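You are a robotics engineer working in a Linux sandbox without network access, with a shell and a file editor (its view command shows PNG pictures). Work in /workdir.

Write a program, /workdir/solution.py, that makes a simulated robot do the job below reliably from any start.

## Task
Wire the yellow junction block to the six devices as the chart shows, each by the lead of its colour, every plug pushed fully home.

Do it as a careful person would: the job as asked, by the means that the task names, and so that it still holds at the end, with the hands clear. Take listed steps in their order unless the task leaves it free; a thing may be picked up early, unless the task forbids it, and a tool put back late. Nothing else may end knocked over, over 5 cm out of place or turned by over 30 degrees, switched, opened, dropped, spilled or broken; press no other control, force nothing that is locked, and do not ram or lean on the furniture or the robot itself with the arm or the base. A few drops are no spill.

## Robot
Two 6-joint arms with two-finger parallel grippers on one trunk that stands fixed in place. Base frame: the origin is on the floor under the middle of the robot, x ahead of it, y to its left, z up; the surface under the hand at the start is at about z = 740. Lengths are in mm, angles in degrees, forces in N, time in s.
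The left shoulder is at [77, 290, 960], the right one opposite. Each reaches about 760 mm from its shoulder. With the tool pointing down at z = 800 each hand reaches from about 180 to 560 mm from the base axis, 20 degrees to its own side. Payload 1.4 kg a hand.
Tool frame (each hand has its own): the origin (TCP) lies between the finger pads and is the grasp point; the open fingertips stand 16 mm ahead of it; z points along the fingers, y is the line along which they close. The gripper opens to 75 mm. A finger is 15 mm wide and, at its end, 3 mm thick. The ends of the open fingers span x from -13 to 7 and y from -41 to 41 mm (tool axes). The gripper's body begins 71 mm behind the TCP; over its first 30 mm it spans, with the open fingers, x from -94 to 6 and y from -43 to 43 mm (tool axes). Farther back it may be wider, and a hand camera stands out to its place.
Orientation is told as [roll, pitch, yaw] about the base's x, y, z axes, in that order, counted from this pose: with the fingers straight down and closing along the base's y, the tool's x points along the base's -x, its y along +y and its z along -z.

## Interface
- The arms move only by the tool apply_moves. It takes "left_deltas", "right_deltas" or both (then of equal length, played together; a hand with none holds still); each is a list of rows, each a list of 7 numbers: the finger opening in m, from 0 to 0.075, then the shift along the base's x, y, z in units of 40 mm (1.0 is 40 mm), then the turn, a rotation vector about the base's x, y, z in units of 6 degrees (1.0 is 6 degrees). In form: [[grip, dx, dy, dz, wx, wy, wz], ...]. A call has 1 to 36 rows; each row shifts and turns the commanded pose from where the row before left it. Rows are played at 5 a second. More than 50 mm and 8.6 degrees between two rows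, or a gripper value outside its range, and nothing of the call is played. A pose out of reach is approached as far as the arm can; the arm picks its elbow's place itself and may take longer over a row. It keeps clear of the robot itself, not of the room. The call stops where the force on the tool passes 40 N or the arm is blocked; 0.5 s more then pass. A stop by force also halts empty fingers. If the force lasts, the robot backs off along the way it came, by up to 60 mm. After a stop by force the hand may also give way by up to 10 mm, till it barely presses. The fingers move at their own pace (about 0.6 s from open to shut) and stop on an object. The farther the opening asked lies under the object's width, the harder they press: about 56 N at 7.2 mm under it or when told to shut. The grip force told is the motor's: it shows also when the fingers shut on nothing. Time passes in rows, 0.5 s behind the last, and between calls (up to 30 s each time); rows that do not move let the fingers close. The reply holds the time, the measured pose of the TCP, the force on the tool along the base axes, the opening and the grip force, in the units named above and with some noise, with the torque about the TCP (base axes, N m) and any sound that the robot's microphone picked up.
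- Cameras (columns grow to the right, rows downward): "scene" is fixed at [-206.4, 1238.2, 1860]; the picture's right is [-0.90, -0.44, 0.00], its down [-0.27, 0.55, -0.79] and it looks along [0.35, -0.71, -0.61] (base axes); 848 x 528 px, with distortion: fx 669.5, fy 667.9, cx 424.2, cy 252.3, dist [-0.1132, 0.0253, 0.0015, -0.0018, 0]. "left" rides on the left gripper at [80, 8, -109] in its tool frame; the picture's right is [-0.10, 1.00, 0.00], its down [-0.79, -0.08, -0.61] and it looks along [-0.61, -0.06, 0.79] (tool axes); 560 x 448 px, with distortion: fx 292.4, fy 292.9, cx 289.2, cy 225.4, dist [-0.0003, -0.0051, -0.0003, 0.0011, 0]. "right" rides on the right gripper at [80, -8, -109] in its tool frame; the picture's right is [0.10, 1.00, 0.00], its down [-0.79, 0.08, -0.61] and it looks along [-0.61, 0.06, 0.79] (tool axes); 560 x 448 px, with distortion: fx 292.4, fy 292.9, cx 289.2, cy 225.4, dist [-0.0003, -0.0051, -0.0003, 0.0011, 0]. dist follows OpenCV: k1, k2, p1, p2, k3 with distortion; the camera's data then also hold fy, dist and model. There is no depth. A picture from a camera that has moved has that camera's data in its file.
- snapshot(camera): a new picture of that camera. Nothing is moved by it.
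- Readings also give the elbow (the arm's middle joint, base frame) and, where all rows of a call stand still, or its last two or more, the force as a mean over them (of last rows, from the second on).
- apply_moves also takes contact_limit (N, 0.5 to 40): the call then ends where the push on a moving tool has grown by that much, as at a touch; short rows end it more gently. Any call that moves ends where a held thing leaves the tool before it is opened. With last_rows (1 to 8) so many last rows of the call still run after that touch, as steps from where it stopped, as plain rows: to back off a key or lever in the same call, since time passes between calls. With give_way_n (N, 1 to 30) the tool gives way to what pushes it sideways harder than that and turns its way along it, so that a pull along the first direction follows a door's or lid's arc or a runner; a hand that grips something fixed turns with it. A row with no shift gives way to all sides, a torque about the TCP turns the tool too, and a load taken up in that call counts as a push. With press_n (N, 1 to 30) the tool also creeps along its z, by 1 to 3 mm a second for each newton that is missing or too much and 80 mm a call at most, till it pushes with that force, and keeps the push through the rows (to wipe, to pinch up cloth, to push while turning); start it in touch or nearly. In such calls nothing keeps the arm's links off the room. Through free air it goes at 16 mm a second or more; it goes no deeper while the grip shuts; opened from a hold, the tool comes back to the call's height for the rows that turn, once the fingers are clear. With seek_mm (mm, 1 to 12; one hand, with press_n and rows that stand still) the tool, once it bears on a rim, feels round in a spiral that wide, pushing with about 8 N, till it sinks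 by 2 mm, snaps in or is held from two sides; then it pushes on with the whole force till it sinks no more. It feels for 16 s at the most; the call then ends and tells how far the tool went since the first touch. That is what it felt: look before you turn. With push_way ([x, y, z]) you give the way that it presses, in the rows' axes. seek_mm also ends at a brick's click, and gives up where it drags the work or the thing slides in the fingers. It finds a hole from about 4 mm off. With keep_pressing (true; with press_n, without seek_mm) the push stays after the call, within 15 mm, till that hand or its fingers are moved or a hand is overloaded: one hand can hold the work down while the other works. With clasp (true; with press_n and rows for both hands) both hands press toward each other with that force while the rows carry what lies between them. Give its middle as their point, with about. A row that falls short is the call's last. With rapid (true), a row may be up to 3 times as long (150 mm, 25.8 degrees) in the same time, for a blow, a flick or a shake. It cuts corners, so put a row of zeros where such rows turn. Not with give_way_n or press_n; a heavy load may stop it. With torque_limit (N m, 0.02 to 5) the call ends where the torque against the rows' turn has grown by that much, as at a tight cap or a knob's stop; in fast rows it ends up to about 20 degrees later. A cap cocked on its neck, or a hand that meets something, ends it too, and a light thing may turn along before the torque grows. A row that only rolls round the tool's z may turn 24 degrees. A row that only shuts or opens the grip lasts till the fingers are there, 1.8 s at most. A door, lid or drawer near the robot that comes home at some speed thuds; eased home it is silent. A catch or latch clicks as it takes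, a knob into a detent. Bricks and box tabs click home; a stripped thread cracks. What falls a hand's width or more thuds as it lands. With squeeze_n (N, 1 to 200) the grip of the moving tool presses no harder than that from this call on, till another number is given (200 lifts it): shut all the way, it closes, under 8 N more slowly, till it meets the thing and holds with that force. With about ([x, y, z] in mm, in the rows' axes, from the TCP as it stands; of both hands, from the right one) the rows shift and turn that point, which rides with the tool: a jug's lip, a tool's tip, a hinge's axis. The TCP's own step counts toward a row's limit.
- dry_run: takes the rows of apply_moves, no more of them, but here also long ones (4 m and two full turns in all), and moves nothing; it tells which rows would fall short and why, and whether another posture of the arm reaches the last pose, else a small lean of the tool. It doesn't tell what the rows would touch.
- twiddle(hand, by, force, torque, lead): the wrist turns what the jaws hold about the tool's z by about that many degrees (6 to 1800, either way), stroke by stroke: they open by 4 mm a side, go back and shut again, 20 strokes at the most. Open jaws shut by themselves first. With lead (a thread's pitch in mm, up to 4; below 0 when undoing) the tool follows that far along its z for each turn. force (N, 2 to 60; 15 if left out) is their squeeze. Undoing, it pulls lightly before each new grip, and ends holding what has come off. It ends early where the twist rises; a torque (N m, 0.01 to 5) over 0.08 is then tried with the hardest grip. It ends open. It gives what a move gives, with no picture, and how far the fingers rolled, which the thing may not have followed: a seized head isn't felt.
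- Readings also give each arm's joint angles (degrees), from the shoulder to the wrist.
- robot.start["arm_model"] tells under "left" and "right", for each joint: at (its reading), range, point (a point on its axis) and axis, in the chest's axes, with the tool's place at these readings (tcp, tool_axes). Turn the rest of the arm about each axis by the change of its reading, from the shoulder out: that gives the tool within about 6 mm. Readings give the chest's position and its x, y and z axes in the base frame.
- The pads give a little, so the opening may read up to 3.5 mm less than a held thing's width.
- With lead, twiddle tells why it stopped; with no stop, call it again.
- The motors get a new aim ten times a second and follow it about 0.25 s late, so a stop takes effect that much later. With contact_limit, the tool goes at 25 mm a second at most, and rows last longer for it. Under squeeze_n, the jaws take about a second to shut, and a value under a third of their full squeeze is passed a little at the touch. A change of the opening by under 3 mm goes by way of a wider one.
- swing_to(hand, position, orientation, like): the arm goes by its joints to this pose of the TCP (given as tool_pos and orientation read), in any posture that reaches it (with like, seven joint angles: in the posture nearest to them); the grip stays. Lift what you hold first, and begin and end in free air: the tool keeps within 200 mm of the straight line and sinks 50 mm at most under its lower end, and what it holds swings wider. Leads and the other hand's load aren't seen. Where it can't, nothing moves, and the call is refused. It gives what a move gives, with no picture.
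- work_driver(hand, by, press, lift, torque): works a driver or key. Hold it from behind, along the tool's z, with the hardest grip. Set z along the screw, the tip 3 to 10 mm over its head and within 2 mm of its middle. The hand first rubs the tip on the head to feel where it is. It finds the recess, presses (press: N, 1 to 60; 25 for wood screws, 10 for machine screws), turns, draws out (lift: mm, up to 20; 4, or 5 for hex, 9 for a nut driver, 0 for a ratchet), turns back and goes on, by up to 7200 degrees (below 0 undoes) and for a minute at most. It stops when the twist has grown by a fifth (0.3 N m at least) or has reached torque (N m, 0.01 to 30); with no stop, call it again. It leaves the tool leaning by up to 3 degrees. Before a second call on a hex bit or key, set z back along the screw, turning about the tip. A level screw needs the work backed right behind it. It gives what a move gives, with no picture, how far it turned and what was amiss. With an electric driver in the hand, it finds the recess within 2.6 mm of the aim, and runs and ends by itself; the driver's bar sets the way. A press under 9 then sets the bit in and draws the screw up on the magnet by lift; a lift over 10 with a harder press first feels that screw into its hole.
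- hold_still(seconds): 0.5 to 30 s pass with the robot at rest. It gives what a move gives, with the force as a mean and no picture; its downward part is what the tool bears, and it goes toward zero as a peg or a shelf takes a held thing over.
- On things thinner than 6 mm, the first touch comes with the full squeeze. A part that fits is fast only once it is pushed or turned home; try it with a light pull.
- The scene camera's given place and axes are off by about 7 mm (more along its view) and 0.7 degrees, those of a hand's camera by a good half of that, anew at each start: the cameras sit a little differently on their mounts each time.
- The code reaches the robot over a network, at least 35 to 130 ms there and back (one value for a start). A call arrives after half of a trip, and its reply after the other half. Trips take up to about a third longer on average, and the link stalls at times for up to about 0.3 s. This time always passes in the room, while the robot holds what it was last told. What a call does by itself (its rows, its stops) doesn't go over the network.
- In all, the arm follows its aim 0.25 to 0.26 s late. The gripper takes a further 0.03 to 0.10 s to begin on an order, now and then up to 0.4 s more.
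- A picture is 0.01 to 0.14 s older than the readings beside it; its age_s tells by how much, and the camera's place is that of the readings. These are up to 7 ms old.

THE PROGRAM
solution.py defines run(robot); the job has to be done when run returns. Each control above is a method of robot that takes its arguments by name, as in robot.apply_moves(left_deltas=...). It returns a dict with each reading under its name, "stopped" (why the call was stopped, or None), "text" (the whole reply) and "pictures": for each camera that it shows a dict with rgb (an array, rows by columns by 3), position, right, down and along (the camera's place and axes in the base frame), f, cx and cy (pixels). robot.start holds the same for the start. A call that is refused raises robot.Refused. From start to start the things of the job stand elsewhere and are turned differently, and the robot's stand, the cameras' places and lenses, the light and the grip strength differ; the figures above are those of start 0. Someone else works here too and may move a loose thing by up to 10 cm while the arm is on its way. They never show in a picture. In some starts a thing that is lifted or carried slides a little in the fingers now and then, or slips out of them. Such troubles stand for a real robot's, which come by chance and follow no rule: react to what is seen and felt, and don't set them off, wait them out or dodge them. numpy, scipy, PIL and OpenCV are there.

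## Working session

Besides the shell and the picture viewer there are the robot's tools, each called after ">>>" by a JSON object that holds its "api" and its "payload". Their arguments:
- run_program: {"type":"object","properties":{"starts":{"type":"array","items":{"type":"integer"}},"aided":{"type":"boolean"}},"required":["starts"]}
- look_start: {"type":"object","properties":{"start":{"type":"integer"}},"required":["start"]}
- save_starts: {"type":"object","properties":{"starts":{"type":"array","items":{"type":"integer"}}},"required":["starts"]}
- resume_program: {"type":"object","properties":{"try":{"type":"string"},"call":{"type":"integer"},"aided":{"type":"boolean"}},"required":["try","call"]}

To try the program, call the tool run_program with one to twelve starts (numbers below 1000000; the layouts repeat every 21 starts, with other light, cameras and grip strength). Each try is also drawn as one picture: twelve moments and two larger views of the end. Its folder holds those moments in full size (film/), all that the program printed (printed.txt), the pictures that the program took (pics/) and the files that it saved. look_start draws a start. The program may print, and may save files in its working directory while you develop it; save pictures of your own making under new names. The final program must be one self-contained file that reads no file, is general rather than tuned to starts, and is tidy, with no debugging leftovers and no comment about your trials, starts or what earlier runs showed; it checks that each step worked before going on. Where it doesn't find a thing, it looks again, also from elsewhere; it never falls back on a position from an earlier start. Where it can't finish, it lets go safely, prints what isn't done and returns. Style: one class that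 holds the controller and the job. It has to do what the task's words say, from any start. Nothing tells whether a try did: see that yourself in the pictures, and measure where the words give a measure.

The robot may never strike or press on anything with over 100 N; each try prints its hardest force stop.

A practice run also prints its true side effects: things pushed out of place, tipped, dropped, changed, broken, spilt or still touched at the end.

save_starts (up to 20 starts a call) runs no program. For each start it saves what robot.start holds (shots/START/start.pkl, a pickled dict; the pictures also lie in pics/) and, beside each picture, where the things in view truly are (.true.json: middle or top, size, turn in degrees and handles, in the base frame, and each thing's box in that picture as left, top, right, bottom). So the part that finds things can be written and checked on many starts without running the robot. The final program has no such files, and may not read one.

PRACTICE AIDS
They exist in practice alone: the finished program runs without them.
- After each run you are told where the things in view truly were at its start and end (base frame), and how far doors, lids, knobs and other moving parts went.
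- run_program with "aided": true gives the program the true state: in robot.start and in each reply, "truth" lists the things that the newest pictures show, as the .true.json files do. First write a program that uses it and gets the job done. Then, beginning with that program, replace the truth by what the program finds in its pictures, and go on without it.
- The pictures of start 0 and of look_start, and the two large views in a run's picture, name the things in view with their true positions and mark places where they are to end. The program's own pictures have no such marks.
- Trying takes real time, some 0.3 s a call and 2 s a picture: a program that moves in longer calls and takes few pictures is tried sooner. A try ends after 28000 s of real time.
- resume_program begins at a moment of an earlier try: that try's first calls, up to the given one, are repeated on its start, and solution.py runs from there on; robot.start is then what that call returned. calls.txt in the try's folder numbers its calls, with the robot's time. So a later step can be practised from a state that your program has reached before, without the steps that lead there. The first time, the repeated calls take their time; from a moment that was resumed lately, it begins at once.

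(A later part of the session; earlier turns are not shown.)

>>> {"api": "run_program", "payload": {"starts": [0]}}

```text
start 0: the program ran to its end; ended at 15 s after 21 calls; force stops 0; side effects: none; picture: runs/003_start0/film.png
truly, at the start (base frame, mm): grey lead middle [290.0, -1.0, 744.0]; grey plug middle [370.0, 116.0, 747.0], turned -56.0 degrees; grey plug middle [440.0, 10.0, 747.0], turned -68.0 degrees; orange lead middle [320.0, 250.0, 743.0]; orange plug middle [457.0, 271.0, 747.0], turned -99.0 degrees; orange plug middle [444.0, 188.0, 747.0], turned -99.0 degrees; green lead middle [322.0, -350.0, 743.0]; green plug middle [429.0, -262.0, 747.0], turned -68.0 degrees; green plug middle [460.0, -340.0, 747.0], turned -68.0 degrees; purple lead middle [297.0, 360.0, 743.0]; purple plug middle [430.0, 399.0, 747.0], turned -91.0 degrees; purple plug middle [428.0, 315.0, 747.0], turned -91.0 degrees; black lead middle [331.0, 99.0, 743.0]; black plug middle [464.0, 136.0, 747.0], turned -90.0 degrees; black plug middle [463.0, 52.0, 747.0], turned -93.0 degrees; yellow lead middle [343.0, -107.0, 743.0]
truly, at the end (base frame, mm): grey lead middle [290.0, -1.0, 744.0]; grey plug middle [370.0, 116.0, 747.0], turned -56.0 degrees; grey plug middle [440.0, 10.0, 747.0], turned -68.0 degrees; orange lead middle [320.0, 250.0, 743.0]; orange plug middle [457.0, 271.0, 747.0], turned -99.0 degrees; orange plug middle [444.0, 188.0, 747.0], turned -99.0 degrees; green lead middle [322.0, -350.0, 743.0]; green plug middle [429.0, -262.0, 747.0], turned -68.0 degrees; green plug middle [460.0, -340.0, 747.0], turned -68.0 degrees; purple lead middle [297.0, 360.0, 743.0]; purple plug middle [430.0, 399.0, 747.0], turned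 -91.0 degrees; purple plug middle [428.0, 315.0, 747.0], turned -91.0 degrees; black lead middle [331.0, 99.0, 743.0]; black plug middle [464.0, 136.0, 747.0], turned -90.0 degrees; black plug middle [463.0, 52.0, 747.0], turned -93.0 degrees; yellow lead middle [343.0, -107.0, 743.0]
ntact_force: [-3.9, -1.2, 0.9]
right_torque: [0.01, 0.0, 0.0]
right_width: 75.0
right_grip_force: 0.0
right_joint angles: [15.7, 28.9, 0.0, 114.4, 7.8, 97.7, 13.9]
right_elbow: [201.9, -260.0, 1191.0]
right joints allow a turn about the tool's z of: [100.0, -130.0]
chest position: [-0.1, -0.0, 960.1]
chest axes: [[1.0, 0.0, 0.0], [0.0, 1.0, 0.0], [0.0, 0.0, 1.0]]
SNAP right 0.49 ['stopped', 'text', 'taken', 'pictures'] None None None
GO right [ 470. -200.  800.] [0, -30, 0] 1 real 0.42 []
time: 13.8
left_tool_pos: [399.4, 250.1, 898.9]
left_orientation: [-0.1, -25.2, 0.0]
left_contact_force: [-1.5, 0.5, -0.5]
left_mean force: [-0.52, 0.02, -0.27]
left_torque: [-0.01, 0.0, 0.0]
left_width: 75.0
left_grip_force: 0.2
left_joint angles: [9.1, 5.4, 0.0, 118.6, 31.1, 93.7, 8.3]
left_elbow: [103.9, 292.8, 1223.0]
right_tool_pos: [468.1, -198.1, 798.9]
right_orientation: [-0.2, -29.8, -0.1]
right_contact_force: [0.8, 0.8, 1.0]
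right_mean force: [0.05, 0.04, 0.59]
right_torque: [0.0, 0.01, -0.02]
right_width: 20.5
right_grip_force: 0.0
right_joint angles: [15.7, 29.0, 0.0, 114.5, 7.7, 98.0, 13.8]
right_elbow: [201.9, -260.0, 1191.0]
right joints allow a turn about the tool's z of: [100.0, -130.0]
chest position: [-0.1, -0.0, 960.1]
chest axes: [[1.0, 0.0, 0.0], [0.0, 1.0, 0.0], [0.0, 0.0, 1.0]]
SNAP right 0.65 ['stopped', 'text', 'taken', 'pictures'] None None None
GO right [ 470. -200.  800.] [0, -30, 0] 1 real 0.38 []
time: 15.0
left_tool_pos: [399.4, 250.1, 899.0]
left_orientation: [-0.1, -25.2, 0.0]
left_contact_force: [-0.2, 0.6, 0.3]
left_mean force: [-0.52, -0.1, -0.62]
left_torque: [0.0, -0.02, -0.03]
left_width: 75.0
left_grip_force: 0.0
left_joint angles: [9.1, 5.4, 0.0, 118.6, 31.1, 93.7, 8.3]
left_elbow: [103.9, 292.8, 1223.0]
right_tool_pos: [468.1, -198.1, 798.9]
right_orientation: [-0.1, -29.8, -0.1]
right_contact_force: [-0.2, -0.4, -0.3]
right_mean force: [0.21, -0.31, 0.18]
right_torque: [0.02, 0.0, -0.04]
right_width: 0.0
right_grip_force: 37.6
right_joint angles: [15.7, 29.0, 0.0, 114.5, 7.7, 97.9, 13.8]
right_elbow: [201.9, -260.0, 1191.0]
right joints allow a turn about the tool's z of: [100.0, -130.0]
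chest position: [-0.1, -0.0, 960.1]
chest axes: [[1.0, 0.0, 0.0], [0.0, 1.0, 0.0], [0.0, 0.0, 1.0]]
SNAP right 0.4 ['stopped', 'text', 'taken', 'pictures'] None None None
right hand would fall short: row 1 (row 1: the arm can't take that pose from this posture; short by 105.0 mm and 0.0 degrees; no clear posture reaches the last pose from here)
```

```bash
cd /workdir; ls -R runs/003_start0 | head -60; cat runs/003_start0/calls.txt; grep -E "GO|SNAP|tool_pos|orientation|joint|/" runs/003_start0/printed.txt | cut -c1-300 | head -80
```

```text
runs/003_start0:
calls.txt
film
film.png
pics
printed.txt
solution.py

runs/003_start0/film:
00_0s.png
01_0s.png
02_5s.png
03_5s.png
04_5s.png
05_5s.png
06_9s.png
07_9s.png
08_14s.png
09_14s.png
10_15s.png
11_15s.png

runs/003_start0/pics:
000_left.json
000_left.png
000_right.json
000_right.png
000_scene.json
000_scene.png
002_left.json
002_left.png
004_right.json
004_right.png
007_left.json
007_left.png
008_scene.json
008_scene.png
010_left.json
010_left.png
012_left.json
012_left.png
013_scene.json
013_scene.png
015_left.json
015_left.png
017_right.json
017_right.png
020_right.json
020_right.png
022_right.json
022_right.png
1 1.8 s apply_moves
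2 1.9 s snapshot
3 3.4 s apply_moves
4 3.5 s snapshot
5 5.1 s apply_moves
6 5.2 s snapshot
7 5.2 s snapshot
8 7.2 s apply_moves
9 7.3 s snapshot
10 8.5 s apply_moves
11 8.5 s snapshot
12 8.6 s snapshot
13 10.9 s apply_moves
14 10.9 s snapshot
15 12.5 s apply_moves
16 12.6 s snapshot
17 13.8 s apply_moves
18 13.8 s snapshot
19 15.0 s apply_moves
20 15.1 s snapshot
21 15.1 s dry_run
/workdir/runs/003_start0 ['.link', 'solution.py', 'printed.txt', 'pics'] ['Refused', 'start']
GO left [400. 250. 900.] [0, -25, 0] 6 real 0.66 []
left_tool_pos: [398.5, 248.2, 900.7]
left_orientation: [0.1, -24.9, 0.3]
left_joint angles: [9.7, 5.4, 0.0, 118.2, 31.9, 94.3, 9.1]
right_tool_pos: [303.4, -142.3, 985.5]
right_orientation: [0.1, -0.3, 0.1]
right_joint angles: [28.8, 11.9, 0.0, 90.1, 77.7, 90.1, 28.7]
left joints allow a turn about the tool's z of: [130.0, -110.0]
dict_keys(['stopped', 'text', 'time', 'left_tool_pos', 'left_orientation', 'left_contact_force', 'left_torque', 'left_width', 'left_grip_force', 'left_joint angles', 'left_elbow', 'right_tool_pos', 'right_orientation', 'right_contact_force', 'right_torque', 'right_width', 'right_grip_force', 'right_
SNAP left 0.93 ['stopped', 'text', 'taken', 'pictures'] None None None
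GO right [ 400. -200.  900.] [0, -25, 0] 5 real 0.55 []
left_tool_pos: [398.4, 248.5, 900.4]
left_orientation: [0.2, -24.9, 0.3]
left_joint angles: [9.6, 5.4, 0.0, 118.2, 31.9, 94.3, 9.0]
right_tool_pos: [399.3, -200.6, 898.6]
right_orientation: [0.1, -24.7, -0.3]
right_joint angles: [17.8, 8.3, 0.0, 115.3, 32.8, 97.4, 16.5]
right joints allow a turn about the tool's z of: [100.0, -140.0]
SNAP right 0.52 ['stopped', 'text', 'taken', 'pictures'] None None None
GO left [470. 250. 800.] [0, -30, 0] 5 real 0.54 []
left_tool_pos: [467.9, 249.7, 800.3]
left_orientation: [-0.1, -29.8, 0.2]
left_joint angles: [7.9, 26.9, 0.0, 117.7, 5.9, 94.0, 7.0]
right_tool_pos: [399.2, -200.7, 898.6]
right_orientation: [0.1, -24.7, -0.3]
right_joint angles: [17.8, 8.3, 0.0, 115.3, 32.8, 97.4, 16.5]
left joints allow a turn about the tool's z of: [130.0, -110.0]
SNAP left 0.71 ['stopped', 'text', 'taken', 'pictures'] None None None
SNAP scene 0.99 ['stopped', 'text', 'taken', 'pictures'] None None None
GO left [470.  60. 800.] [0, -30, 0] 7 real 0.76 []
left_tool_pos: [470.1, 61.6, 799.4]
left_orientation: [-0.3, -30.1, 0.0]
left_joint angles: [33.1, 39.4, 0.0, 95.9, 18.6, 105.7, 29.4]
right_tool_pos: [399.2, -200.7, 898.5]
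right_orientation: [0.1, -24.7, -0.3]
right_joint angles: [17.8, 8.3, 0.0, 115.3, 32.8, 97.4, 16.5]
left joints allow a turn about the tool's z of: [150.0, -90.0]
SNAP left 0.55 ['stopped', 'text', 'taken', 'pictures'] None None None
GO left [470.  60. 800.] [0, -45, 0] 3 real 0.46 []
left_tool_pos: [469.3, 61.3, 799.5]
left_orientation: [-0.4, -44.9, 0.4]
left_joint angles: [36.4, 34.6, 0.0, 111.9, -5.2, 114.7, 27.9]
right_tool_pos: [399.1, -200.7, 898.5]
right_orientation: [0.1, -24.7, -0.3]
right_joint angles: [17.8, 8.3, 0.0, 115.3, 32.8, 97.4, 16.5]
left joints allow a turn about the tool's z of: [150.0, -90.0]
SNAP left 0.5 ['stopped', 'text', 'taken', 'pictures'] None None None
SNAP scene 0.7 ['stopped', 'text', 'taken', 'pictures'] None None None
GO left [400. 250. 900.] [0, -25, 0] 8 real 0.87 []
left_tool_pos: [398.6, 251.0, 898.0]
left_orientation: [-0.1, -25.0, 0.0]
left_joint angles: [9.0, 5.4, 0.0, 118.9, 30.9, 93.7, 8.2]
right_tool_pos: [399.1, -200.6, 898.4]
right_orientation: [0.1, -24.7, -0.3]
right_joint angles: [17.8, 8.3, 0.0, 115.3, 32.8, 97.4, 16.5]
left joints allow a turn about the tool's z of: [130.0, -110.0]
SNAP left 0.53 ['stopped', 'text', 'taken', 'pictures'] None None None
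GO right [ 470. -200.  800.] [0, -30, 0] 5 real 0.62 []
left_tool_pos: [399.3, 250.1, 898.9]
left_orientation: [-0.1, -25.1, 0.0]
left_joint angles: [9.1, 5.4, 0.0, 118.7, 31.1, 93.7, 8.3]
right_tool_pos: [468.0, -197.6, 799.3]
right_orientation: [0.1, -29.8, -0.2]
right_joint angles: [15.7, 28.9, 0.0, 114.4, 7.8, 97.7, 13.9]
right joints allow a turn about the tool's z of: [100.0, -130.0]
SNAP right 0.49 ['stopped', 'text', 'taken', 'pictures'] None None None
GO right [ 470. -200.  800.] [0, -30, 0] 1 real 0.42 []
left_tool_pos: [399.4, 250.1, 898.9]
left_orientation: [-0.1, -25.2, 0.0]
left_joint angles: [9.1, 5.4, 0.0, 118.6, 31.1, 93.7, 8.3]
right_tool_pos: [468.1, -198.1, 798.9]
right_orientation: [-0.2, -29.8, -0.1]
right_joint angles: [15.7, 29.0, 0.0, 114.5, 7.7, 98.0, 13.8]
right joints allow a turn about the tool's z of: [100.0, -130.0]
SNAP right 0.65 ['stopped', 'text', 'taken', 'pictures'] None None None
GO right [ 470. -200.  800.] [0, -30, 0] 1 real 0.38 []
left_tool_pos: [399.4, 250.1, 899.0]
left_orientation: [-0.1, -25.2, 0.0]
left_joint angles: [9.1, 5.4, 0.0, 118.6, 31.1, 93.7, 8.3]
```

```bash
cd /workdir; cat > mont.py <<'E'
import sys, cv2, numpy as np
def mont(files,out,cols=3,scale=1.0,label=True):
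    ims=[]
    for f in files:
        im=cv2.imread(f) if isinstance(f,str) else f
        if scale!=1: im=cv2.resize(im,None,fx=scale,fy=scale,interpolation=cv2.INTER_CUBIC if scale>1 else cv2.INTER_AREA)
        if label and isinstance(f,str): cv2.putText(im,f.split('/')[-1][:-4],(4,14),0,0.5,(0,255,255),1)
        ims.append(im)
    h=max(i.shape[0] for i in ims); w=max(i.shape[1] for i in ims)
    rows=(len(ims)+cols-1)//cols
    M=np.zeros((rows*h,cols*w,3),np.uint8)
    for k,i in enumerate(ims): M[k//cols*h:k//cols*h+i.shape[0],k%cols*w:k%cols*w+i.shape[1]]=i
    cv2.imwrite(out,M)
if __name__=='__main__':
    mont(sys.argv[4:],sys.argv[1],int(sys.argv[2]),float(sys.argv[3]))
E
P=runs/003_start0/pics; python3 mont.py tmp/a.png 3 1 $P/002_left.png $P/004_right.png $P/007_left.png $P/010_left.png $P/012_left.png $P/017_right.png $P/020_right.png $P/022_right.png
```

```text
(no output)
```

View /workdir/tmp/a.png

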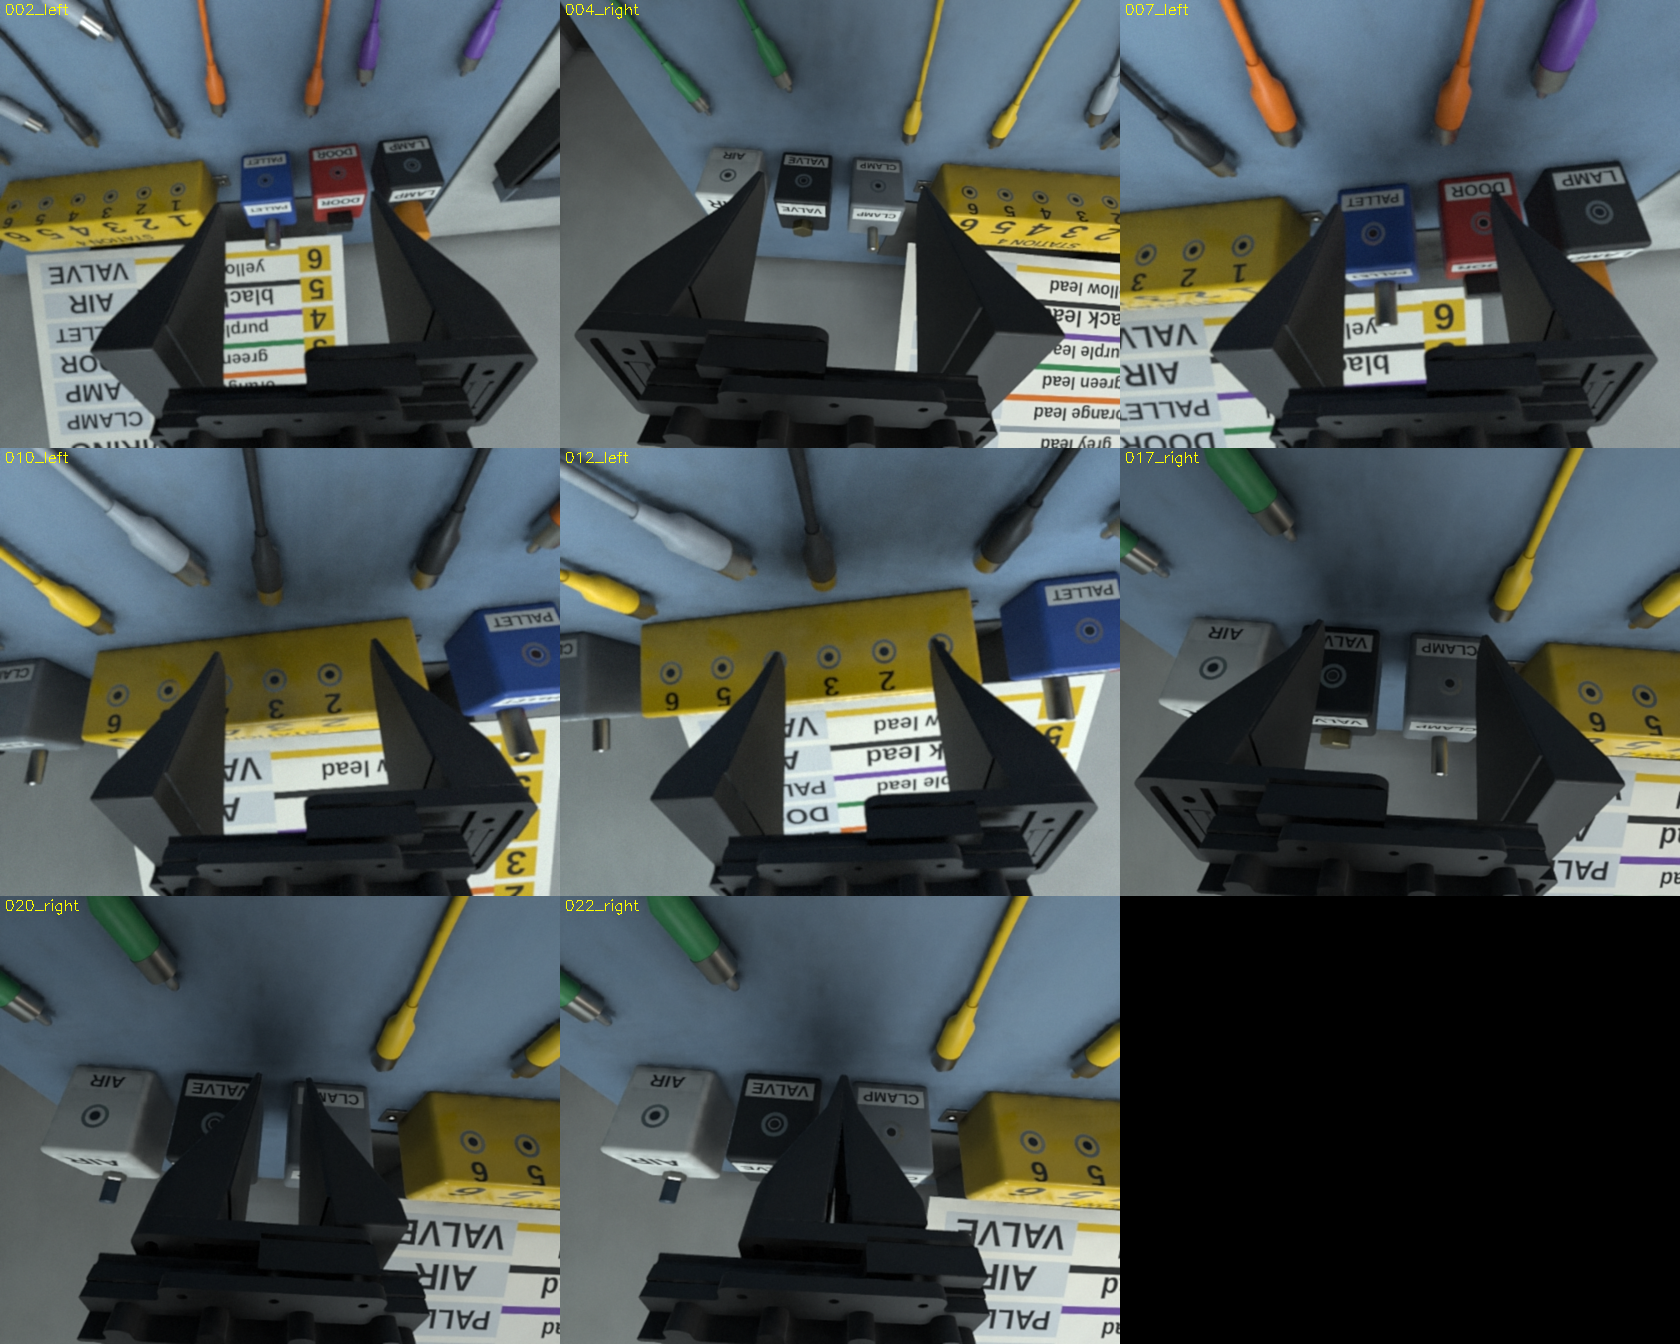

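```bash
cd /workdir; python3 - <<'E'
import cv2, numpy as np
from mont import mont
P='runs/003_start0/pics/'
def crop(f,x,y,w=110,h=88,s=5):
    im=cv2.imread(P+f+'.png'); c=im[max(0,y-h//2):y+h//2,max(0,x-w//2):x+w//2]
    c=np.clip(c.astype(float)*1.5,0,255).astype(np.uint8)
    return cv2.resize(c[::-1,::-1],None,fx=s,fy=s,interpolation=cv2.INTER_CUBIC)
mont([crop('012_left',295,205),crop('012_left',150,110),crop('022_right',150,60),crop('022_right',95,210),crop('022_right',215,225),crop('022_right',330,230),crop('007_left',480,205),crop('007_left',255,225),crop('007_left',150,110)],'tmp/a.png',3)
E
```

```text
(no output)
```

View /workdir/tmp/a.png

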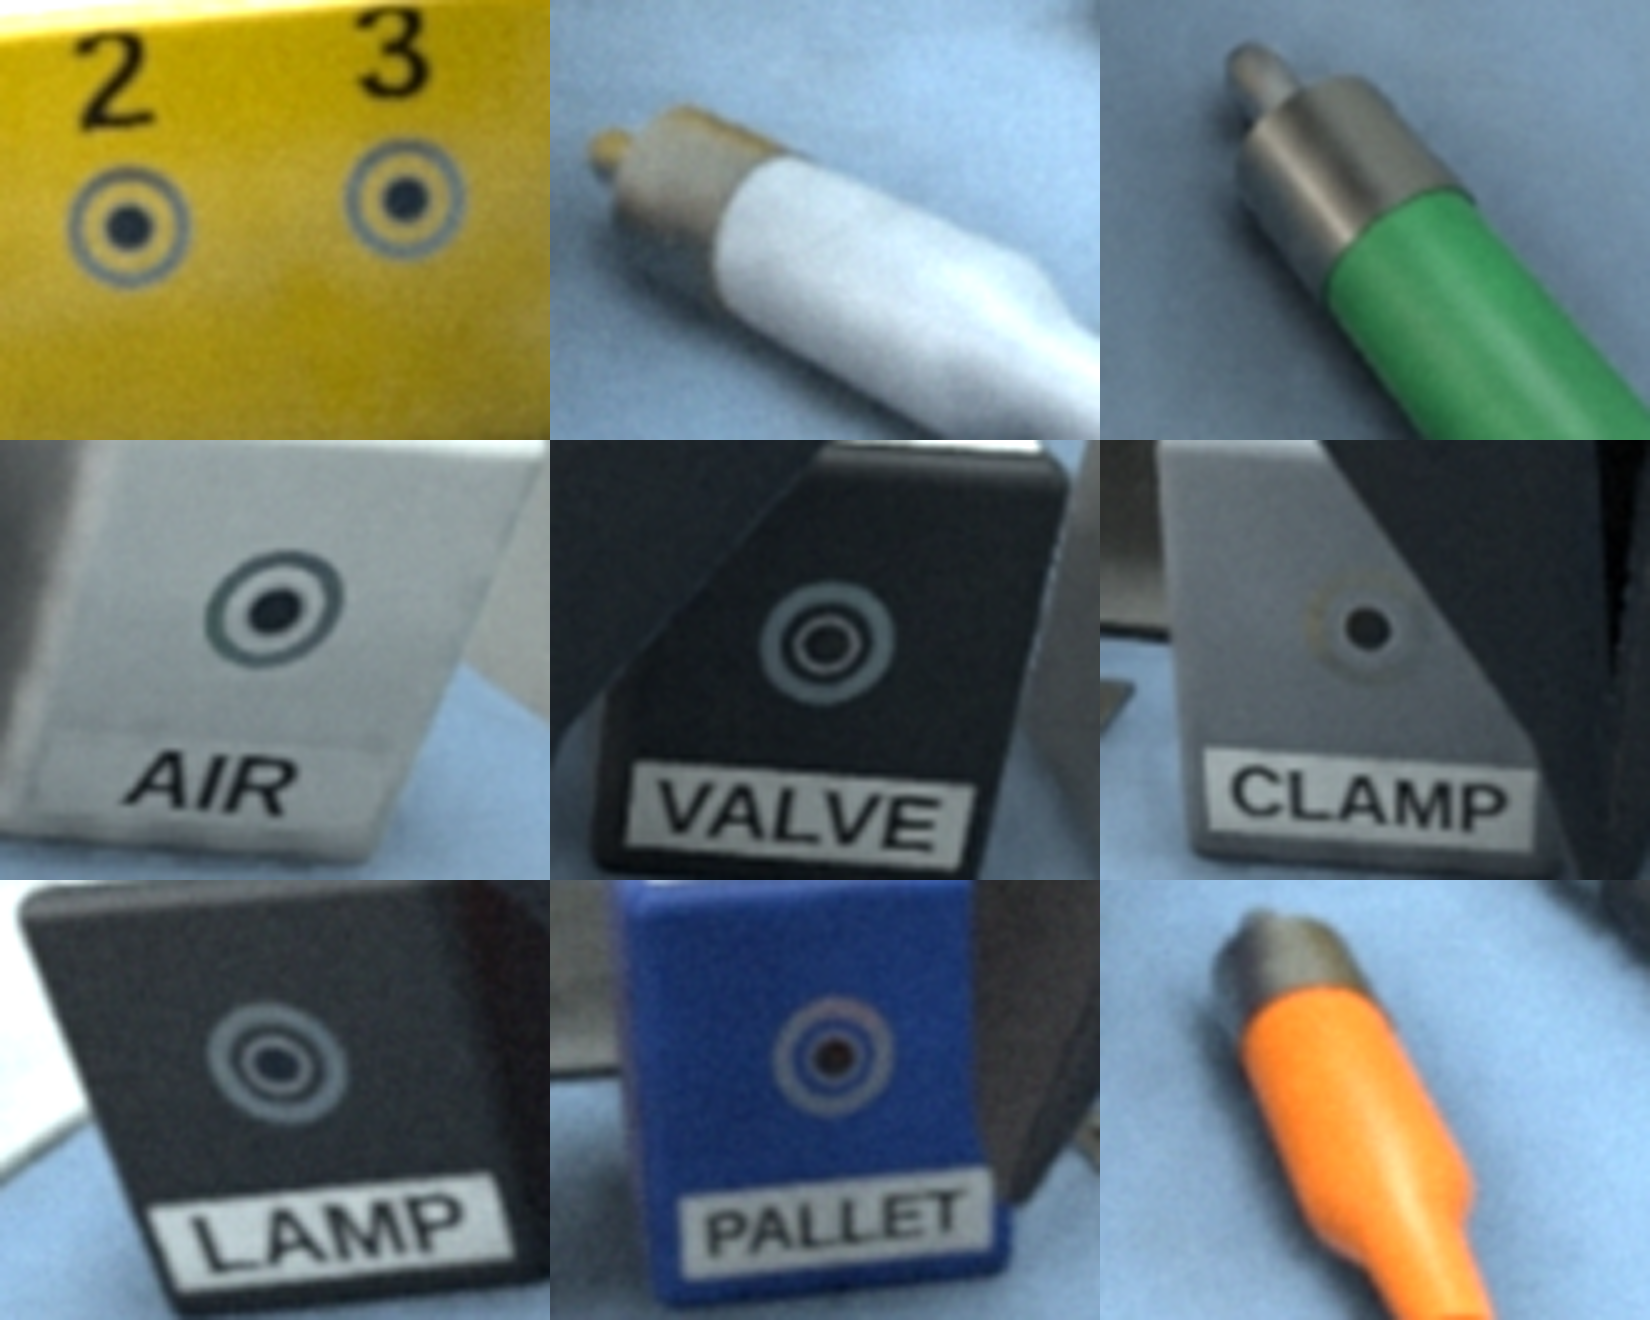

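```bash
cd /workdir; cat > devbase.py <<'E'
import numpy as np, time, os, pickle
from scipy.spatial.transform import Rotation as Rot
R0=np.diag([-1.,1,-1])
def ori(rpy): return Rot.from_euler('xyz',rpy,degrees=True).as_matrix()@R0
class Dev:
    def __init__(s,robot):
        s.robot=robot; s.last=robot.start; s.log=[]; s.start=robot.start
        s.cmd={h:(np.array(s.last[h+'_tool_pos']),ori(s.last[h+'_orientation'])) for h in ('left','right')}
        s.grip={h:s.last[h+'_width']/1000 for h in ('left','right')}
    def show(s,h,r,tag=''):
        print(tag,h,'t',r['time'],'pos',r[h+'_tool_pos'],'ori',r[h+'_orientation'],'F',r[h+'_contact_force'],r.get(h+'_mean force'),'T',r[h+'_torque'],'w',r[h+'_width'],r[h+'_grip_force'],'stop',r['stopped'])
        for l in r['text'].split('\n'):
            if not l.startswith(('left','right','chest','time')): print('    |',l)
    def go(s,h,p,rpy,grip=None,step=30,still=0,**kw):
        if grip is not None: s.grip[h]=grip
        g=min(0.075,s.grip[h])
        p0,r0=s.cmd[h]; R=ori(rpy) if np.ndim(rpy)==1 else rpy; p=np.array(p,float)
        w=Rot.from_matrix(R@r0.T).as_rotvec(degrees=True)
        n=int(max(1,np.ceil(np.linalg.norm(p-p0)/step),np.ceil(np.linalg.norm(w)/6)))
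        rows=[[g,*((p-p0)/n/40),*(w/n/6)]]*n+[[g,0,0,0,0,0,0]]*still
        rows=[[float(x) for x in r] for r in rows]
        r=s.robot.apply_moves(**{h+'_deltas':rows},**kw)
        s.cmd[h]=(p,R); s.last=r
        s.show(h,r,'GO %s %s'%(np.round(p,1),kw))
        return r
    def snap(s,h,tag=''):
        r=s.robot.snapshot(camera=h)
        s.log.append(dict(cam=h,tag=tag,pic=r['pictures'][h],read={k:v for k,v in s.last.items() if k not in('pictures','truth')},truth=r.get('truth')))
        print('SNAP',len(s.log)-1,h,tag)
        return r
    def save(s):
        pickle.dump(dict(log=s.log,model=s.start.get('arm_model'),start={k:v for k,v in s.start.items()}),open('log.pkl','wb'))
E
cat > exp.py <<'E'
def run(robot):
    d=Dev(robot)
    for h,sg in (('left',1),('right',-1)):
        o='right' if h=='left' else 'left'
        d.go(o,[300,-sg*380,985],[0,0,0],grip=0.0)
        for p,rpy in [([330,250,985],[0,0,0]),([330,60,985],[0,0,0]),([360,0,930],[0,-20,0]),([360,130,930],[0,-20,0]),([360,280,930],[0,-20,0]),
                      ([380,380,860],[0,-30,-15]),([400,280,850],[0,-30,0]),([400,150,850],[0,-30,0]),([400,30,850],[0,-30,0]),([400,-80,850],[0,-30,-20]),
                      ([470,-60,800],[0,-30,0]),([470,20,800],[0,-30,0]),([470,100,800],[0,-30,0]),([470,180,800],[0,-30,0]),([470,260,800],[0,-30,0]),([470,330,800],[0,-30,0]),
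                      ([430,260,800],[0,-30,-30]),([430,160,800],[0,-30,30]),([400,100,800],[0,-30,-30]),([380,100,850],[0,-45,0]),([380,100,950],[0,-50,0]),([380,200,1000],[0,-45,-15])]:
            d.go(h,[p[0],sg*p[1],p[2]],[0,rpy[1],sg*rpy[2]],grip=0.0,still=2); d.snap(h)
        d.go(h,[300,sg*300,985],[0,0,0])
    # side view of the left gripper
    d.go('left',[400,60,860],[0,-30,0],grip=0.03)
    d.go('right',[400,-200,900],[0,-30,70],grip=0.075)
    d.snap('right','side')
    d.go('right',[400,-130,900],[0,-30,85]); d.snap('right','side'); d.snap('scene')
    d.save()
E
cat devbase.py exp.py > solution.py
```

```text
(no output)
```

>>> {"api": "run_program", "payload": {"starts": [0,5,9], "aided": true}}

```text
start 0: the program ran to its end; ended at 104 s after 98 calls; force stops 0; side effects: none; picture: runs/004_start0/film.png
truly, at the start (base frame, mm): grey lead middle [290.0, -1.0, 744.0]; grey plug middle [370.0, 116.0, 747.0], turned -56.0 degrees; grey plug middle [440.0, 10.0, 747.0], turned -68.0 degrees; orange lead middle [320.0, 250.0, 743.0]; orange plug middle [457.0, 271.0, 747.0], turned -99.0 degrees; orange plug middle [444.0, 188.0, 747.0], turned -99.0 degrees; green lead middle [322.0, -350.0, 743.0]; green plug middle [429.0, -262.0, 747.0], turned -68.0 degrees; green plug middle [460.0, -340.0, 747.0], turned -68.0 degrees; purple lead middle [297.0, 360.0, 743.0]; purple plug middle [430.0, 399.0, 747.0], turned -91.0 degrees; purple plug middle [428.0, 315.0, 747.0], turned -91.0 degrees; black lead middle [331.0, 99.0, 743.0]; black plug middle [464.0, 136.0, 747.0], turned -90.0 degrees; black plug middle [463.0, 52.0, 747.0], turned -93.0 degrees; yellow lead middle [343.0, -107.0, 743.0]
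truly, at the end (base frame, mm): grey lead middle [290.0, -1.0, 744.0]; grey plug middle [370.0, 116.0, 747.0], turned -56.0 degrees; grey plug middle [440.0, 10.0, 747.0], turned -68.0 degrees; orange lead middle [320.0, 250.0, 743.0]; orange plug middle [457.0, 271.0, 747.0], turned -99.0 degrees; orange plug middle [444.0, 188.0, 747.0], turned -99.0 degrees; green lead middle [322.0, -350.0, 743.0]; green plug middle [429.0, -262.0, 747.0], turned -68.0 degrees; green plug middle [460.0, -340.0, 747.0], turned -68.0 degrees; purple lead middle [297.0, 360.0, 743.0]; purple plug middle [430.0, 399.0, 747.0], turned -91.0 degrees; purple plug middle [428.0, 315.0, 747.0], turned -91.0 degrees; black lead middle [331.0, 99.0, 743.0]; black plug middle [464.0, 136.0, 747.0], turned -90.0 degrees; black plug middle [463.0, 52.0, 747.0], turned -93.0 degrees; yellow lead middle [343.0, -107.0, 743.0]
1.7, -101.2, 798.5] ori [-0.2, -29.9, 0.0] F [2.8, 0.9, -0.8] [2.67, 0.92, -0.95] T [-0.02, 0.02, -0.03] w 0.0 38.0 stop None
SNAP 34 right 
GO [ 470. -180.  800.] {} right t 76.4 pos [471.1, -181.8, 800.2] ori [-0.1, -29.9, -0.1] F [2.1, 0.6, -0.1] [2.01, 0.31, -0.65] T [0.0, 0.01, -0.07] w 0.0 38.2 stop None
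SNAP 35 right 
GO [ 470. -260.  800.] {} right t 78.1 pos [468.4, -262.1, 798.8] ori [-0.1, -29.8, -0.1] F [1.5, 0.1, 1.2] [2.76, 0.13, -1.31] T [0.02, 0.05, -0.03] w 0.0 37.4 stop None
SNAP 36 right 
GO [ 470. -330.  800.] {} right t 79.7 pos [470.2, -330.6, 801.2] ori [-0.1, -30.0, -0.1] F [-0.8, -0.8, 0.1] [-1.34, -0.15, -0.36] T [-0.03, -0.02, -0.01] w 0.0 38.2 stop None
SNAP 37 right 
GO [ 430. -260.  800.] {} right t 81.8 pos [430.7, -260.6, 800.5] ori [0.0, -29.9, 29.8] F [2.2, -0.3, -0.7] [2.0, -0.09, -0.86] T [0.0, 0.02, -0.01] w 0.0 38.5 stop None
SNAP 38 right 
GO [ 430. -160.  800.] {} right t 84.8 pos [429.8, -159.6, 801.3] ori [0.4, -29.9, -30.0] F [-0.2, -0.5, -0.6] [-1.63, -1.25, 0.67] T [-0.01, 0.02, 0.02] w 0.0 38.1 stop None
SNAP 39 right 
GO [ 400. -100.  800.] {} right t 87.8 pos [401.1, -99.7, 800.6] ori [0.0, -29.9, 29.7] F [-0.3, -0.5, 0.2] [-0.67, -0.78, 0.23] T [0.0, -0.01, -0.01] w 0.0 37.9 stop None
SNAP 40 right 
GO [ 380. -100.  850.] {} right t 90.1 pos [381.1, -100.2, 849.2] ori [0.1, -44.8, 0.4] F [0.4, 0.6, -0.5] [0.87, 0.65, -1.48] T [-0.02, 0.0, -0.01] w 0.0 37.7 stop None
SNAP 41 right 
GO [ 380. -100.  950.] {} right t 92.0 pos [380.5, -101.0, 949.5] ori [-0.1, -49.9, 0.2] F [0.4, 0.4, -1.1] [0.02, -0.39, -1.41] T [0.05, 0.02, 0.0] w 0.0 37.2 stop None
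SNAP 42 right 
GO [ 380. -200. 1000.] {} right t 93.8 pos [379.8, -201.0, 1001.5] ori [0.0, -45.3, 14.9] F [1.0, 0.7, -2.0] [0.02, -0.11, -1.24] T [0.01, -0.02, -0.04] w 0.0 37.6 stop None
SNAP 43 right 
GO [ 300. -300.  985.] {} right t 96.0 pos [300.8, -300.2, 984.5] ori [0.1, -0.1, -0.1] F [1.2, 0.1, 0.3] None T [-0.02, 0.04, -0.03] w 0.0 38.1 stop None
GO [400.  60. 860.] {} left t 99.0 pos [399.1, 61.9, 858.9] ori [0.1, -29.6, -0.3] F [-2.9, 2.2, 0.5] None T [-0.01, 0.04, -0.04] w 30.1 0.0 stop None
GO [ 400. -200.  900.] {} right t 102.2 pos [400.7, -200.9, 899.9] ori [-0.1, -29.8, 69.7] F [-0.1, 0.6, 1.5] None T [-0.02, 0.0, -0.02] w 75.0 0.0 stop None
SNAP 44 right side
GO [ 400. -130.  900.] {} right t 103.4 pos [399.8, -131.1, 898.3] ori [0.0, -30.2, 84.7] F [-1.8, 0.0, 0.1] None T [0.01, 0.0, -0.01] w 75.0 0.1 stop None
SNAP 45 right side
SNAP 46 scene

start 5: the program ran to its end; ended at 105 s after 98 calls; force stops 0; side effects: none; picture: runs/004_start5/film.png
truly, at the start (base frame, mm): grey lead middle [335.0, -91.0, 743.0]; grey plug middle [445.0, -6.0, 747.0], turned -70.0 degrees; grey plug middle [474.0, -85.0, 747.0], turned -70.0 degrees; orange lead middle [285.0, 168.0, 743.0]; orange plug middle [423.0, 184.0, 747.0], turned -101.0 degrees; orange plug middle [407.0, 101.0, 747.0], turned -101.0 degrees; green lead middle [283.0, -275.0, 743.0]; green plug middle [419.0, -287.0, 747.0], turned -113.0 degrees; green plug middle [391.0, -363.0, 747.0], turned -110.0 degrees; purple lead middle [270.0, 335.0, 743.0]; purple plug middle [385.0, 413.0, 747.0], turned -73.0 degrees; purple plug middle [409.0, 332.0, 747.0], turned -73.0 degrees; black lead middle [276.0, 103.0, 744.0]; black plug middle [410.0, 137.0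, 747.0], turned -93.0 degrees; black plug middle [406.0, 53.0, 747.0], turned -93.0 degrees; yellow lead middle [286.0, -193.0, 745.0]
truly, at the end (base frame, mm): grey lead middle [335.0, -91.0, 743.0]; grey plug middle [445.0, -6.0, 747.0], turned -70.0 degrees; grey plug middle [474.0, -85.0, 747.0], turned -70.0 degrees; orange lead middle [285.0, 168.0, 743.0]; orange plug middle [423.0, 184.0, 747.0], turned -101.0 degrees; orange plug middle [407.0, 101.0, 747.0], turned -101.0 degrees; green lead middle [283.0, -275.0, 743.0]; green plug middle [419.0, -287.0, 747.0], turned -113.0 degrees; green plug middle [391.0, -363.0, 747.0], turned -110.0 degrees; purple lead middle [270.0, 335.0, 743.0]; purple plug middle [385.0, 413.0, 747.0], turned -73.0 degrees; purple plug middle [409.0, 332.0, 747.0], turned -73.0 degrees; black lead middle [276.0, 103.0, 744.0]; black plug middle [410.0, 137.0, 747.0], turned -93.0 degrees; black plug middle [406.0, 53.0, 747.0], turned -93.0 degrees; yellow lead middle [286.0, -193.0, 745.0]
9.9, -101.6, 799.8] ori [-0.4, -29.8, 0.1] F [2.4, 0.3, -0.4] [2.42, 1.02, -0.88] T [0.0, -0.03, 0.03] w 0.0 37.8 stop None
SNAP 34 right 
GO [ 470. -180.  800.] {} right t 77.7 pos [470.4, -181.8, 799.2] ori [-0.4, -29.8, 0.1] F [2.4, 0.0, -1.2] [2.41, 0.68, -0.49] T [-0.01, 0.03, 0.01] w 0.0 37.3 stop None
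SNAP 35 right 
GO [ 470. -260.  800.] {} right t 79.3 pos [470.4, -261.9, 797.8] ori [-0.4, -29.7, 0.1] F [1.7, 0.2, -0.7] [2.43, 0.21, -0.83] T [0.01, 0.0, 0.0] w 0.0 37.1 stop None
SNAP 36 right 
GO [ 470. -330.  800.] {} right t 81.0 pos [470.7, -331.8, 799.5] ori [-0.3, -29.9, 0.0] F [-0.8, 0.3, -0.3] [-1.86, 0.57, 0.2] T [-0.02, 0.0, -0.02] w 0.0 37.0 stop None
SNAP 37 right 
GO [ 430. -260.  800.] {} right t 83.1 pos [430.0, -261.2, 800.2] ori [0.1, -29.8, 29.6] F [1.5, -0.1, -0.8] [1.98, 0.12, -0.92] T [-0.01, 0.02, 0.0] w 0.0 37.2 stop None
SNAP 38 right 
GO [ 430. -160.  800.] {} right t 86.1 pos [430.6, -160.3, 801.1] ori [0.1, -30.0, -29.7] F [-1.5, -1.6, 0.3] [-1.75, -1.08, 0.81] T [0.05, -0.01, -0.01] w 0.0 37.4 stop None
SNAP 39 right 
GO [ 400. -100.  800.] {} right t 89.2 pos [400.1, -101.3, 798.9] ori [-0.1, -29.9, 29.8] F [-0.7, -1.1, 0.3] [-0.41, -0.56, -0.3] T [-0.02, 0.01, -0.01] w 0.0 37.7 stop None
SNAP 40 right 
GO [ 380. -100.  850.] {} right t 91.5 pos [380.6, -100.2, 849.4] ori [-0.3, -45.0, 0.2] F [-0.1, -0.3, -0.6] [1.18, 0.68, -0.35] T [-0.03, 0.02, 0.02] w 0.0 37.3 stop None
SNAP 41 right 
GO [ 380. -100.  950.] {} right t 93.4 pos [381.0, -98.7, 948.6] ori [0.4, -49.9, -0.3] F [0.4, 1.0, -0.7] [0.45, -0.08, -1.51] T [0.05, -0.04, 0.01] w 0.0 37.1 stop None
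SNAP 42 right 
GO [ 380. -200. 1000.] {} right t 95.2 pos [380.2, -199.9, 998.5] ori [-0.1, -44.9, 15.0] F [1.1, -0.4, -0.4] [0.71, -0.09, -1.59] T [0.0, -0.04, -0.03] w 0.0 36.8 stop None
SNAP 43 right 
GO [ 300. -300.  985.] {} right t 97.5 pos [300.2, -300.0, 985.3] ori [0.2, 0.0, -0.1] F [-2.4, -0.4, -2.3] None T [-0.01, -0.02, -0.03] w 0.0 37.6 stop None
GO [400.  60. 860.] {} left t 100.5 pos [398.9, 59.9, 858.1] ori [0.2, -29.9, -0.4] F [-2.3, 3.1, 0.0] None T [0.02, 0.05, 0.01] w 30.0 0.0 stop None
GO [ 400. -200.  900.] {} right t 103.7 pos [400.6, -200.0, 900.6] ori [0.1, -30.1, 69.6] F [1.8, 0.5, 0.5] None T [-0.02, 0.02, -0.01] w 75.0 0.1 stop None
SNAP 44 right side
GO [ 400. -130.  900.] {} right t 104.9 pos [401.1, -130.6, 900.5] ori [-0.3, -30.2, 84.9] F [-1.7, 0.3, -1.2] None T [0.01, -0.04, 0.01] w 75.0 0.1 stop None
SNAP 45 right side
SNAP 46 scene

start 9: the program ran to its end; ended at 107 s after 98 calls; force stops 0; side effects: none; picture: runs/004_start9/film.png
truly, at the start (base frame, mm): grey lead middle [282.0, -62.0, 744.0]; grey plug middle [406.0, -1.0, 747.0], turned -82.0 degrees; grey plug middle [419.0, -84.0, 747.0], turned -82.0 degrees; orange lead middle [262.0, 207.0, 744.0]; orange plug middle [376.0, 284.0, 747.0], turned -74.0 degrees; orange plug middle [401.0, 203.0, 747.0], turned -74.0 degrees; green lead middle [329.0, -267.0, 744.0]; green plug middle [460.0, -284.0, 747.0], turned -118.0 degrees; green plug middle [438.0, -363.0, 747.0], turned -114.0 degrees; purple lead middle [338.0, 283.0, 743.0]; purple plug middle [452.0, 362.0, 747.0], turned -73.0 degrees; purple plug middle [477.0, 282.0, 747.0], turned -73.0 degrees; black lead middle [263.0, 8.0, 743.0]; black plug middle [400.0, 39.0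, 747.0], turned -96.0 degrees; black plug middle [389.0, -47.0, 747.0], turned -90.0 degrees; yellow lead middle [294.0, -164.0, 745.0]
truly, at the end (base frame, mm): grey lead middle [282.0, -62.0, 744.0]; grey plug middle [406.0, -1.0, 747.0], turned -82.0 degrees; grey plug middle [419.0, -84.0, 747.0], turned -82.0 degrees; orange lead middle [262.0, 207.0, 744.0]; orange plug middle [376.0, 284.0, 747.0], turned -74.0 degrees; orange plug middle [401.0, 203.0, 747.0], turned -74.0 degrees; green lead middle [329.0, -267.0, 744.0]; green plug middle [438.0, -363.0, 747.0], turned -114.0 degrees; purple lead middle [338.0, 283.0, 743.0]; purple plug middle [452.0, 362.0, 747.0], turned -73.0 degrees; purple plug middle [477.0, 282.0, 747.0], turned -73.0 degrees; black lead middle [263.0, 8.0, 743.0]; black plug middle [400.0, 39.0, 747.0], turned -96.0 degrees; black plug middle [389.0, -47.0, 747.0], turned -90.0 degrees; yellow lead middle [294.0, -164.0, 745.0]; yellow plug middle [436.0, -141.0, 747.0], turned -96.0 degrees
101.4, 797.9] ori [0.0, -30.1, -0.4] F [1.0, 1.8, -0.3] [2.49, 1.17, -0.88] T [0.01, 0.0, -0.05] w 0.0 39.5 stop None
SNAP 34 right 
GO [ 470. -180.  800.] {} right t 79.1 pos [469.2, -180.8, 799.1] ori [0.0, -30.0, -0.4] F [2.7, 0.1, -1.1] [2.19, 0.59, -0.91] T [0.01, 0.03, -0.05] w 0.0 39.7 stop None
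SNAP 35 right 
GO [ 470. -260.  800.] {} right t 80.8 pos [469.7, -261.6, 798.3] ori [0.0, -30.0, -0.4] F [1.2, 0.0, -0.3] [1.38, -0.11, -1.04] T [-0.01, 0.02, 0.02] w 0.0 39.1 stop None
SNAP 36 right 
GO [ 470. -330.  800.] {} right t 82.5 pos [471.4, -331.2, 800.1] ori [0.1, -30.3, -0.4] F [-2.4, -0.2, 0.1] [-2.22, 0.15, 0.58] T [-0.03, -0.05, -0.01] w 0.0 39.0 stop None
SNAP 37 right 
GO [ 430. -260.  800.] {} right t 84.6 pos [430.8, -261.1, 799.1] ori [0.0, -29.8, 29.6] F [1.7, -0.1, -0.9] [2.39, 0.37, -0.91] T [-0.01, -0.02, -0.02] w 0.0 38.8 stop None
SNAP 38 right 
GO [ 430. -160.  800.] {} right t 87.7 pos [429.8, -160.5, 800.4] ori [0.0, -30.2, -29.9] F [-1.0, -0.5, 0.6] [-2.33, -1.15, 0.29] T [0.02, 0.0, 0.04] w 0.0 39.0 stop None
SNAP 39 right 
GO [ 400. -100.  800.] {} right t 90.8 pos [400.2, -100.7, 800.2] ori [0.0, -29.9, 29.7] F [1.5, 0.4, 0.9] [0.04, -0.18, -0.33] T [0.01, 0.0, 0.01] w 0.0 39.5 stop None
SNAP 40 right 
GO [ 380. -100.  850.] {} right t 93.1 pos [380.8, -99.9, 849.6] ori [0.4, -44.9, -0.1] F [0.5, -0.3, -0.5] [1.47, 1.05, -0.68] T [0.02, -0.01, 0.02] w 0.0 39.2 stop None
SNAP 41 right 
GO [ 380. -100.  950.] {} right t 95.0 pos [381.0, -100.7, 949.4] ori [0.4, -50.0, -0.5] F [1.3, 0.9, -0.1] [0.95, 0.78, -0.39] T [0.06, 0.01, -0.01] w 0.0 39.2 stop None
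SNAP 42 right 
GO [ 380. -200. 1000.] {} right t 96.9 pos [380.4, -200.0, 1001.3] ori [0.0, -45.2, 14.7] F [-1.3, -0.5, -0.3] [-1.54, -0.53, -1.73] T [0.01, -0.02, -0.05] w 0.0 39.4 stop None
SNAP 43 right 
GO [ 300. -300.  985.] {} right t 99.2 pos [299.8, -300.2, 985.5] ori [0.0, 0.0, 0.0] F [-1.2, 0.7, -0.4] None T [0.02, -0.02, 0.01] w 0.0 39.1 stop None
GO [400.  60. 860.] {} left t 102.2 pos [398.0, 59.6, 859.9] ori [0.0, -29.9, -0.2] F [-3.6, 2.8, 0.0] None T [-0.01, 0.02, -0.08] w 30.0 0.0 stop None
GO [ 400. -200.  900.] {} right t 105.4 pos [399.3, -201.4, 900.2] ori [-0.1, -29.7, 69.9] F [-3.0, -0.6, -1.4] None T [-0.03, -0.03, -0.02] w 75.0 0.1 stop None
SNAP 44 right side
GO [ 400. -130.  900.] {} right t 106.7 pos [399.9, -131.0, 900.8] ori [-0.2, -30.1, 84.9] F [-3.5, -1.4, -0.6] None T [0.0, -0.04, -0.01] w 75.0 0.0 stop None
SNAP 45 right side
SNAP 46 scene
```

```bash
cd /workdir; cat > vis.py <<'E'
import pickle, cv2, numpy as np
from mont import mont
def load(run): return pickle.load(open(f'/workdir/runs/{run}/log.pkl','rb'))
def up(e,lab=None,gain=1.0):
    im=e['pic']['rgb'][...,::-1]
    if e['cam']!='scene': im=im[::-1,::-1]
    im=np.clip(im.astype(float)*gain,0,255).astype(np.uint8).copy()
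    if lab is not None: cv2.putText(im,str(lab),(4,16),0,0.6,(0,255,255),2)
    return im
E
python3 - <<'E'
from vis import *
L=load('004_start5')['log']
mont([up(L[i],i,1.3) for i in [0,1,3,6,8,11,14,21,22,28,44,45]],'tmp/a.png',3)
E
```

```text
(no output)
```

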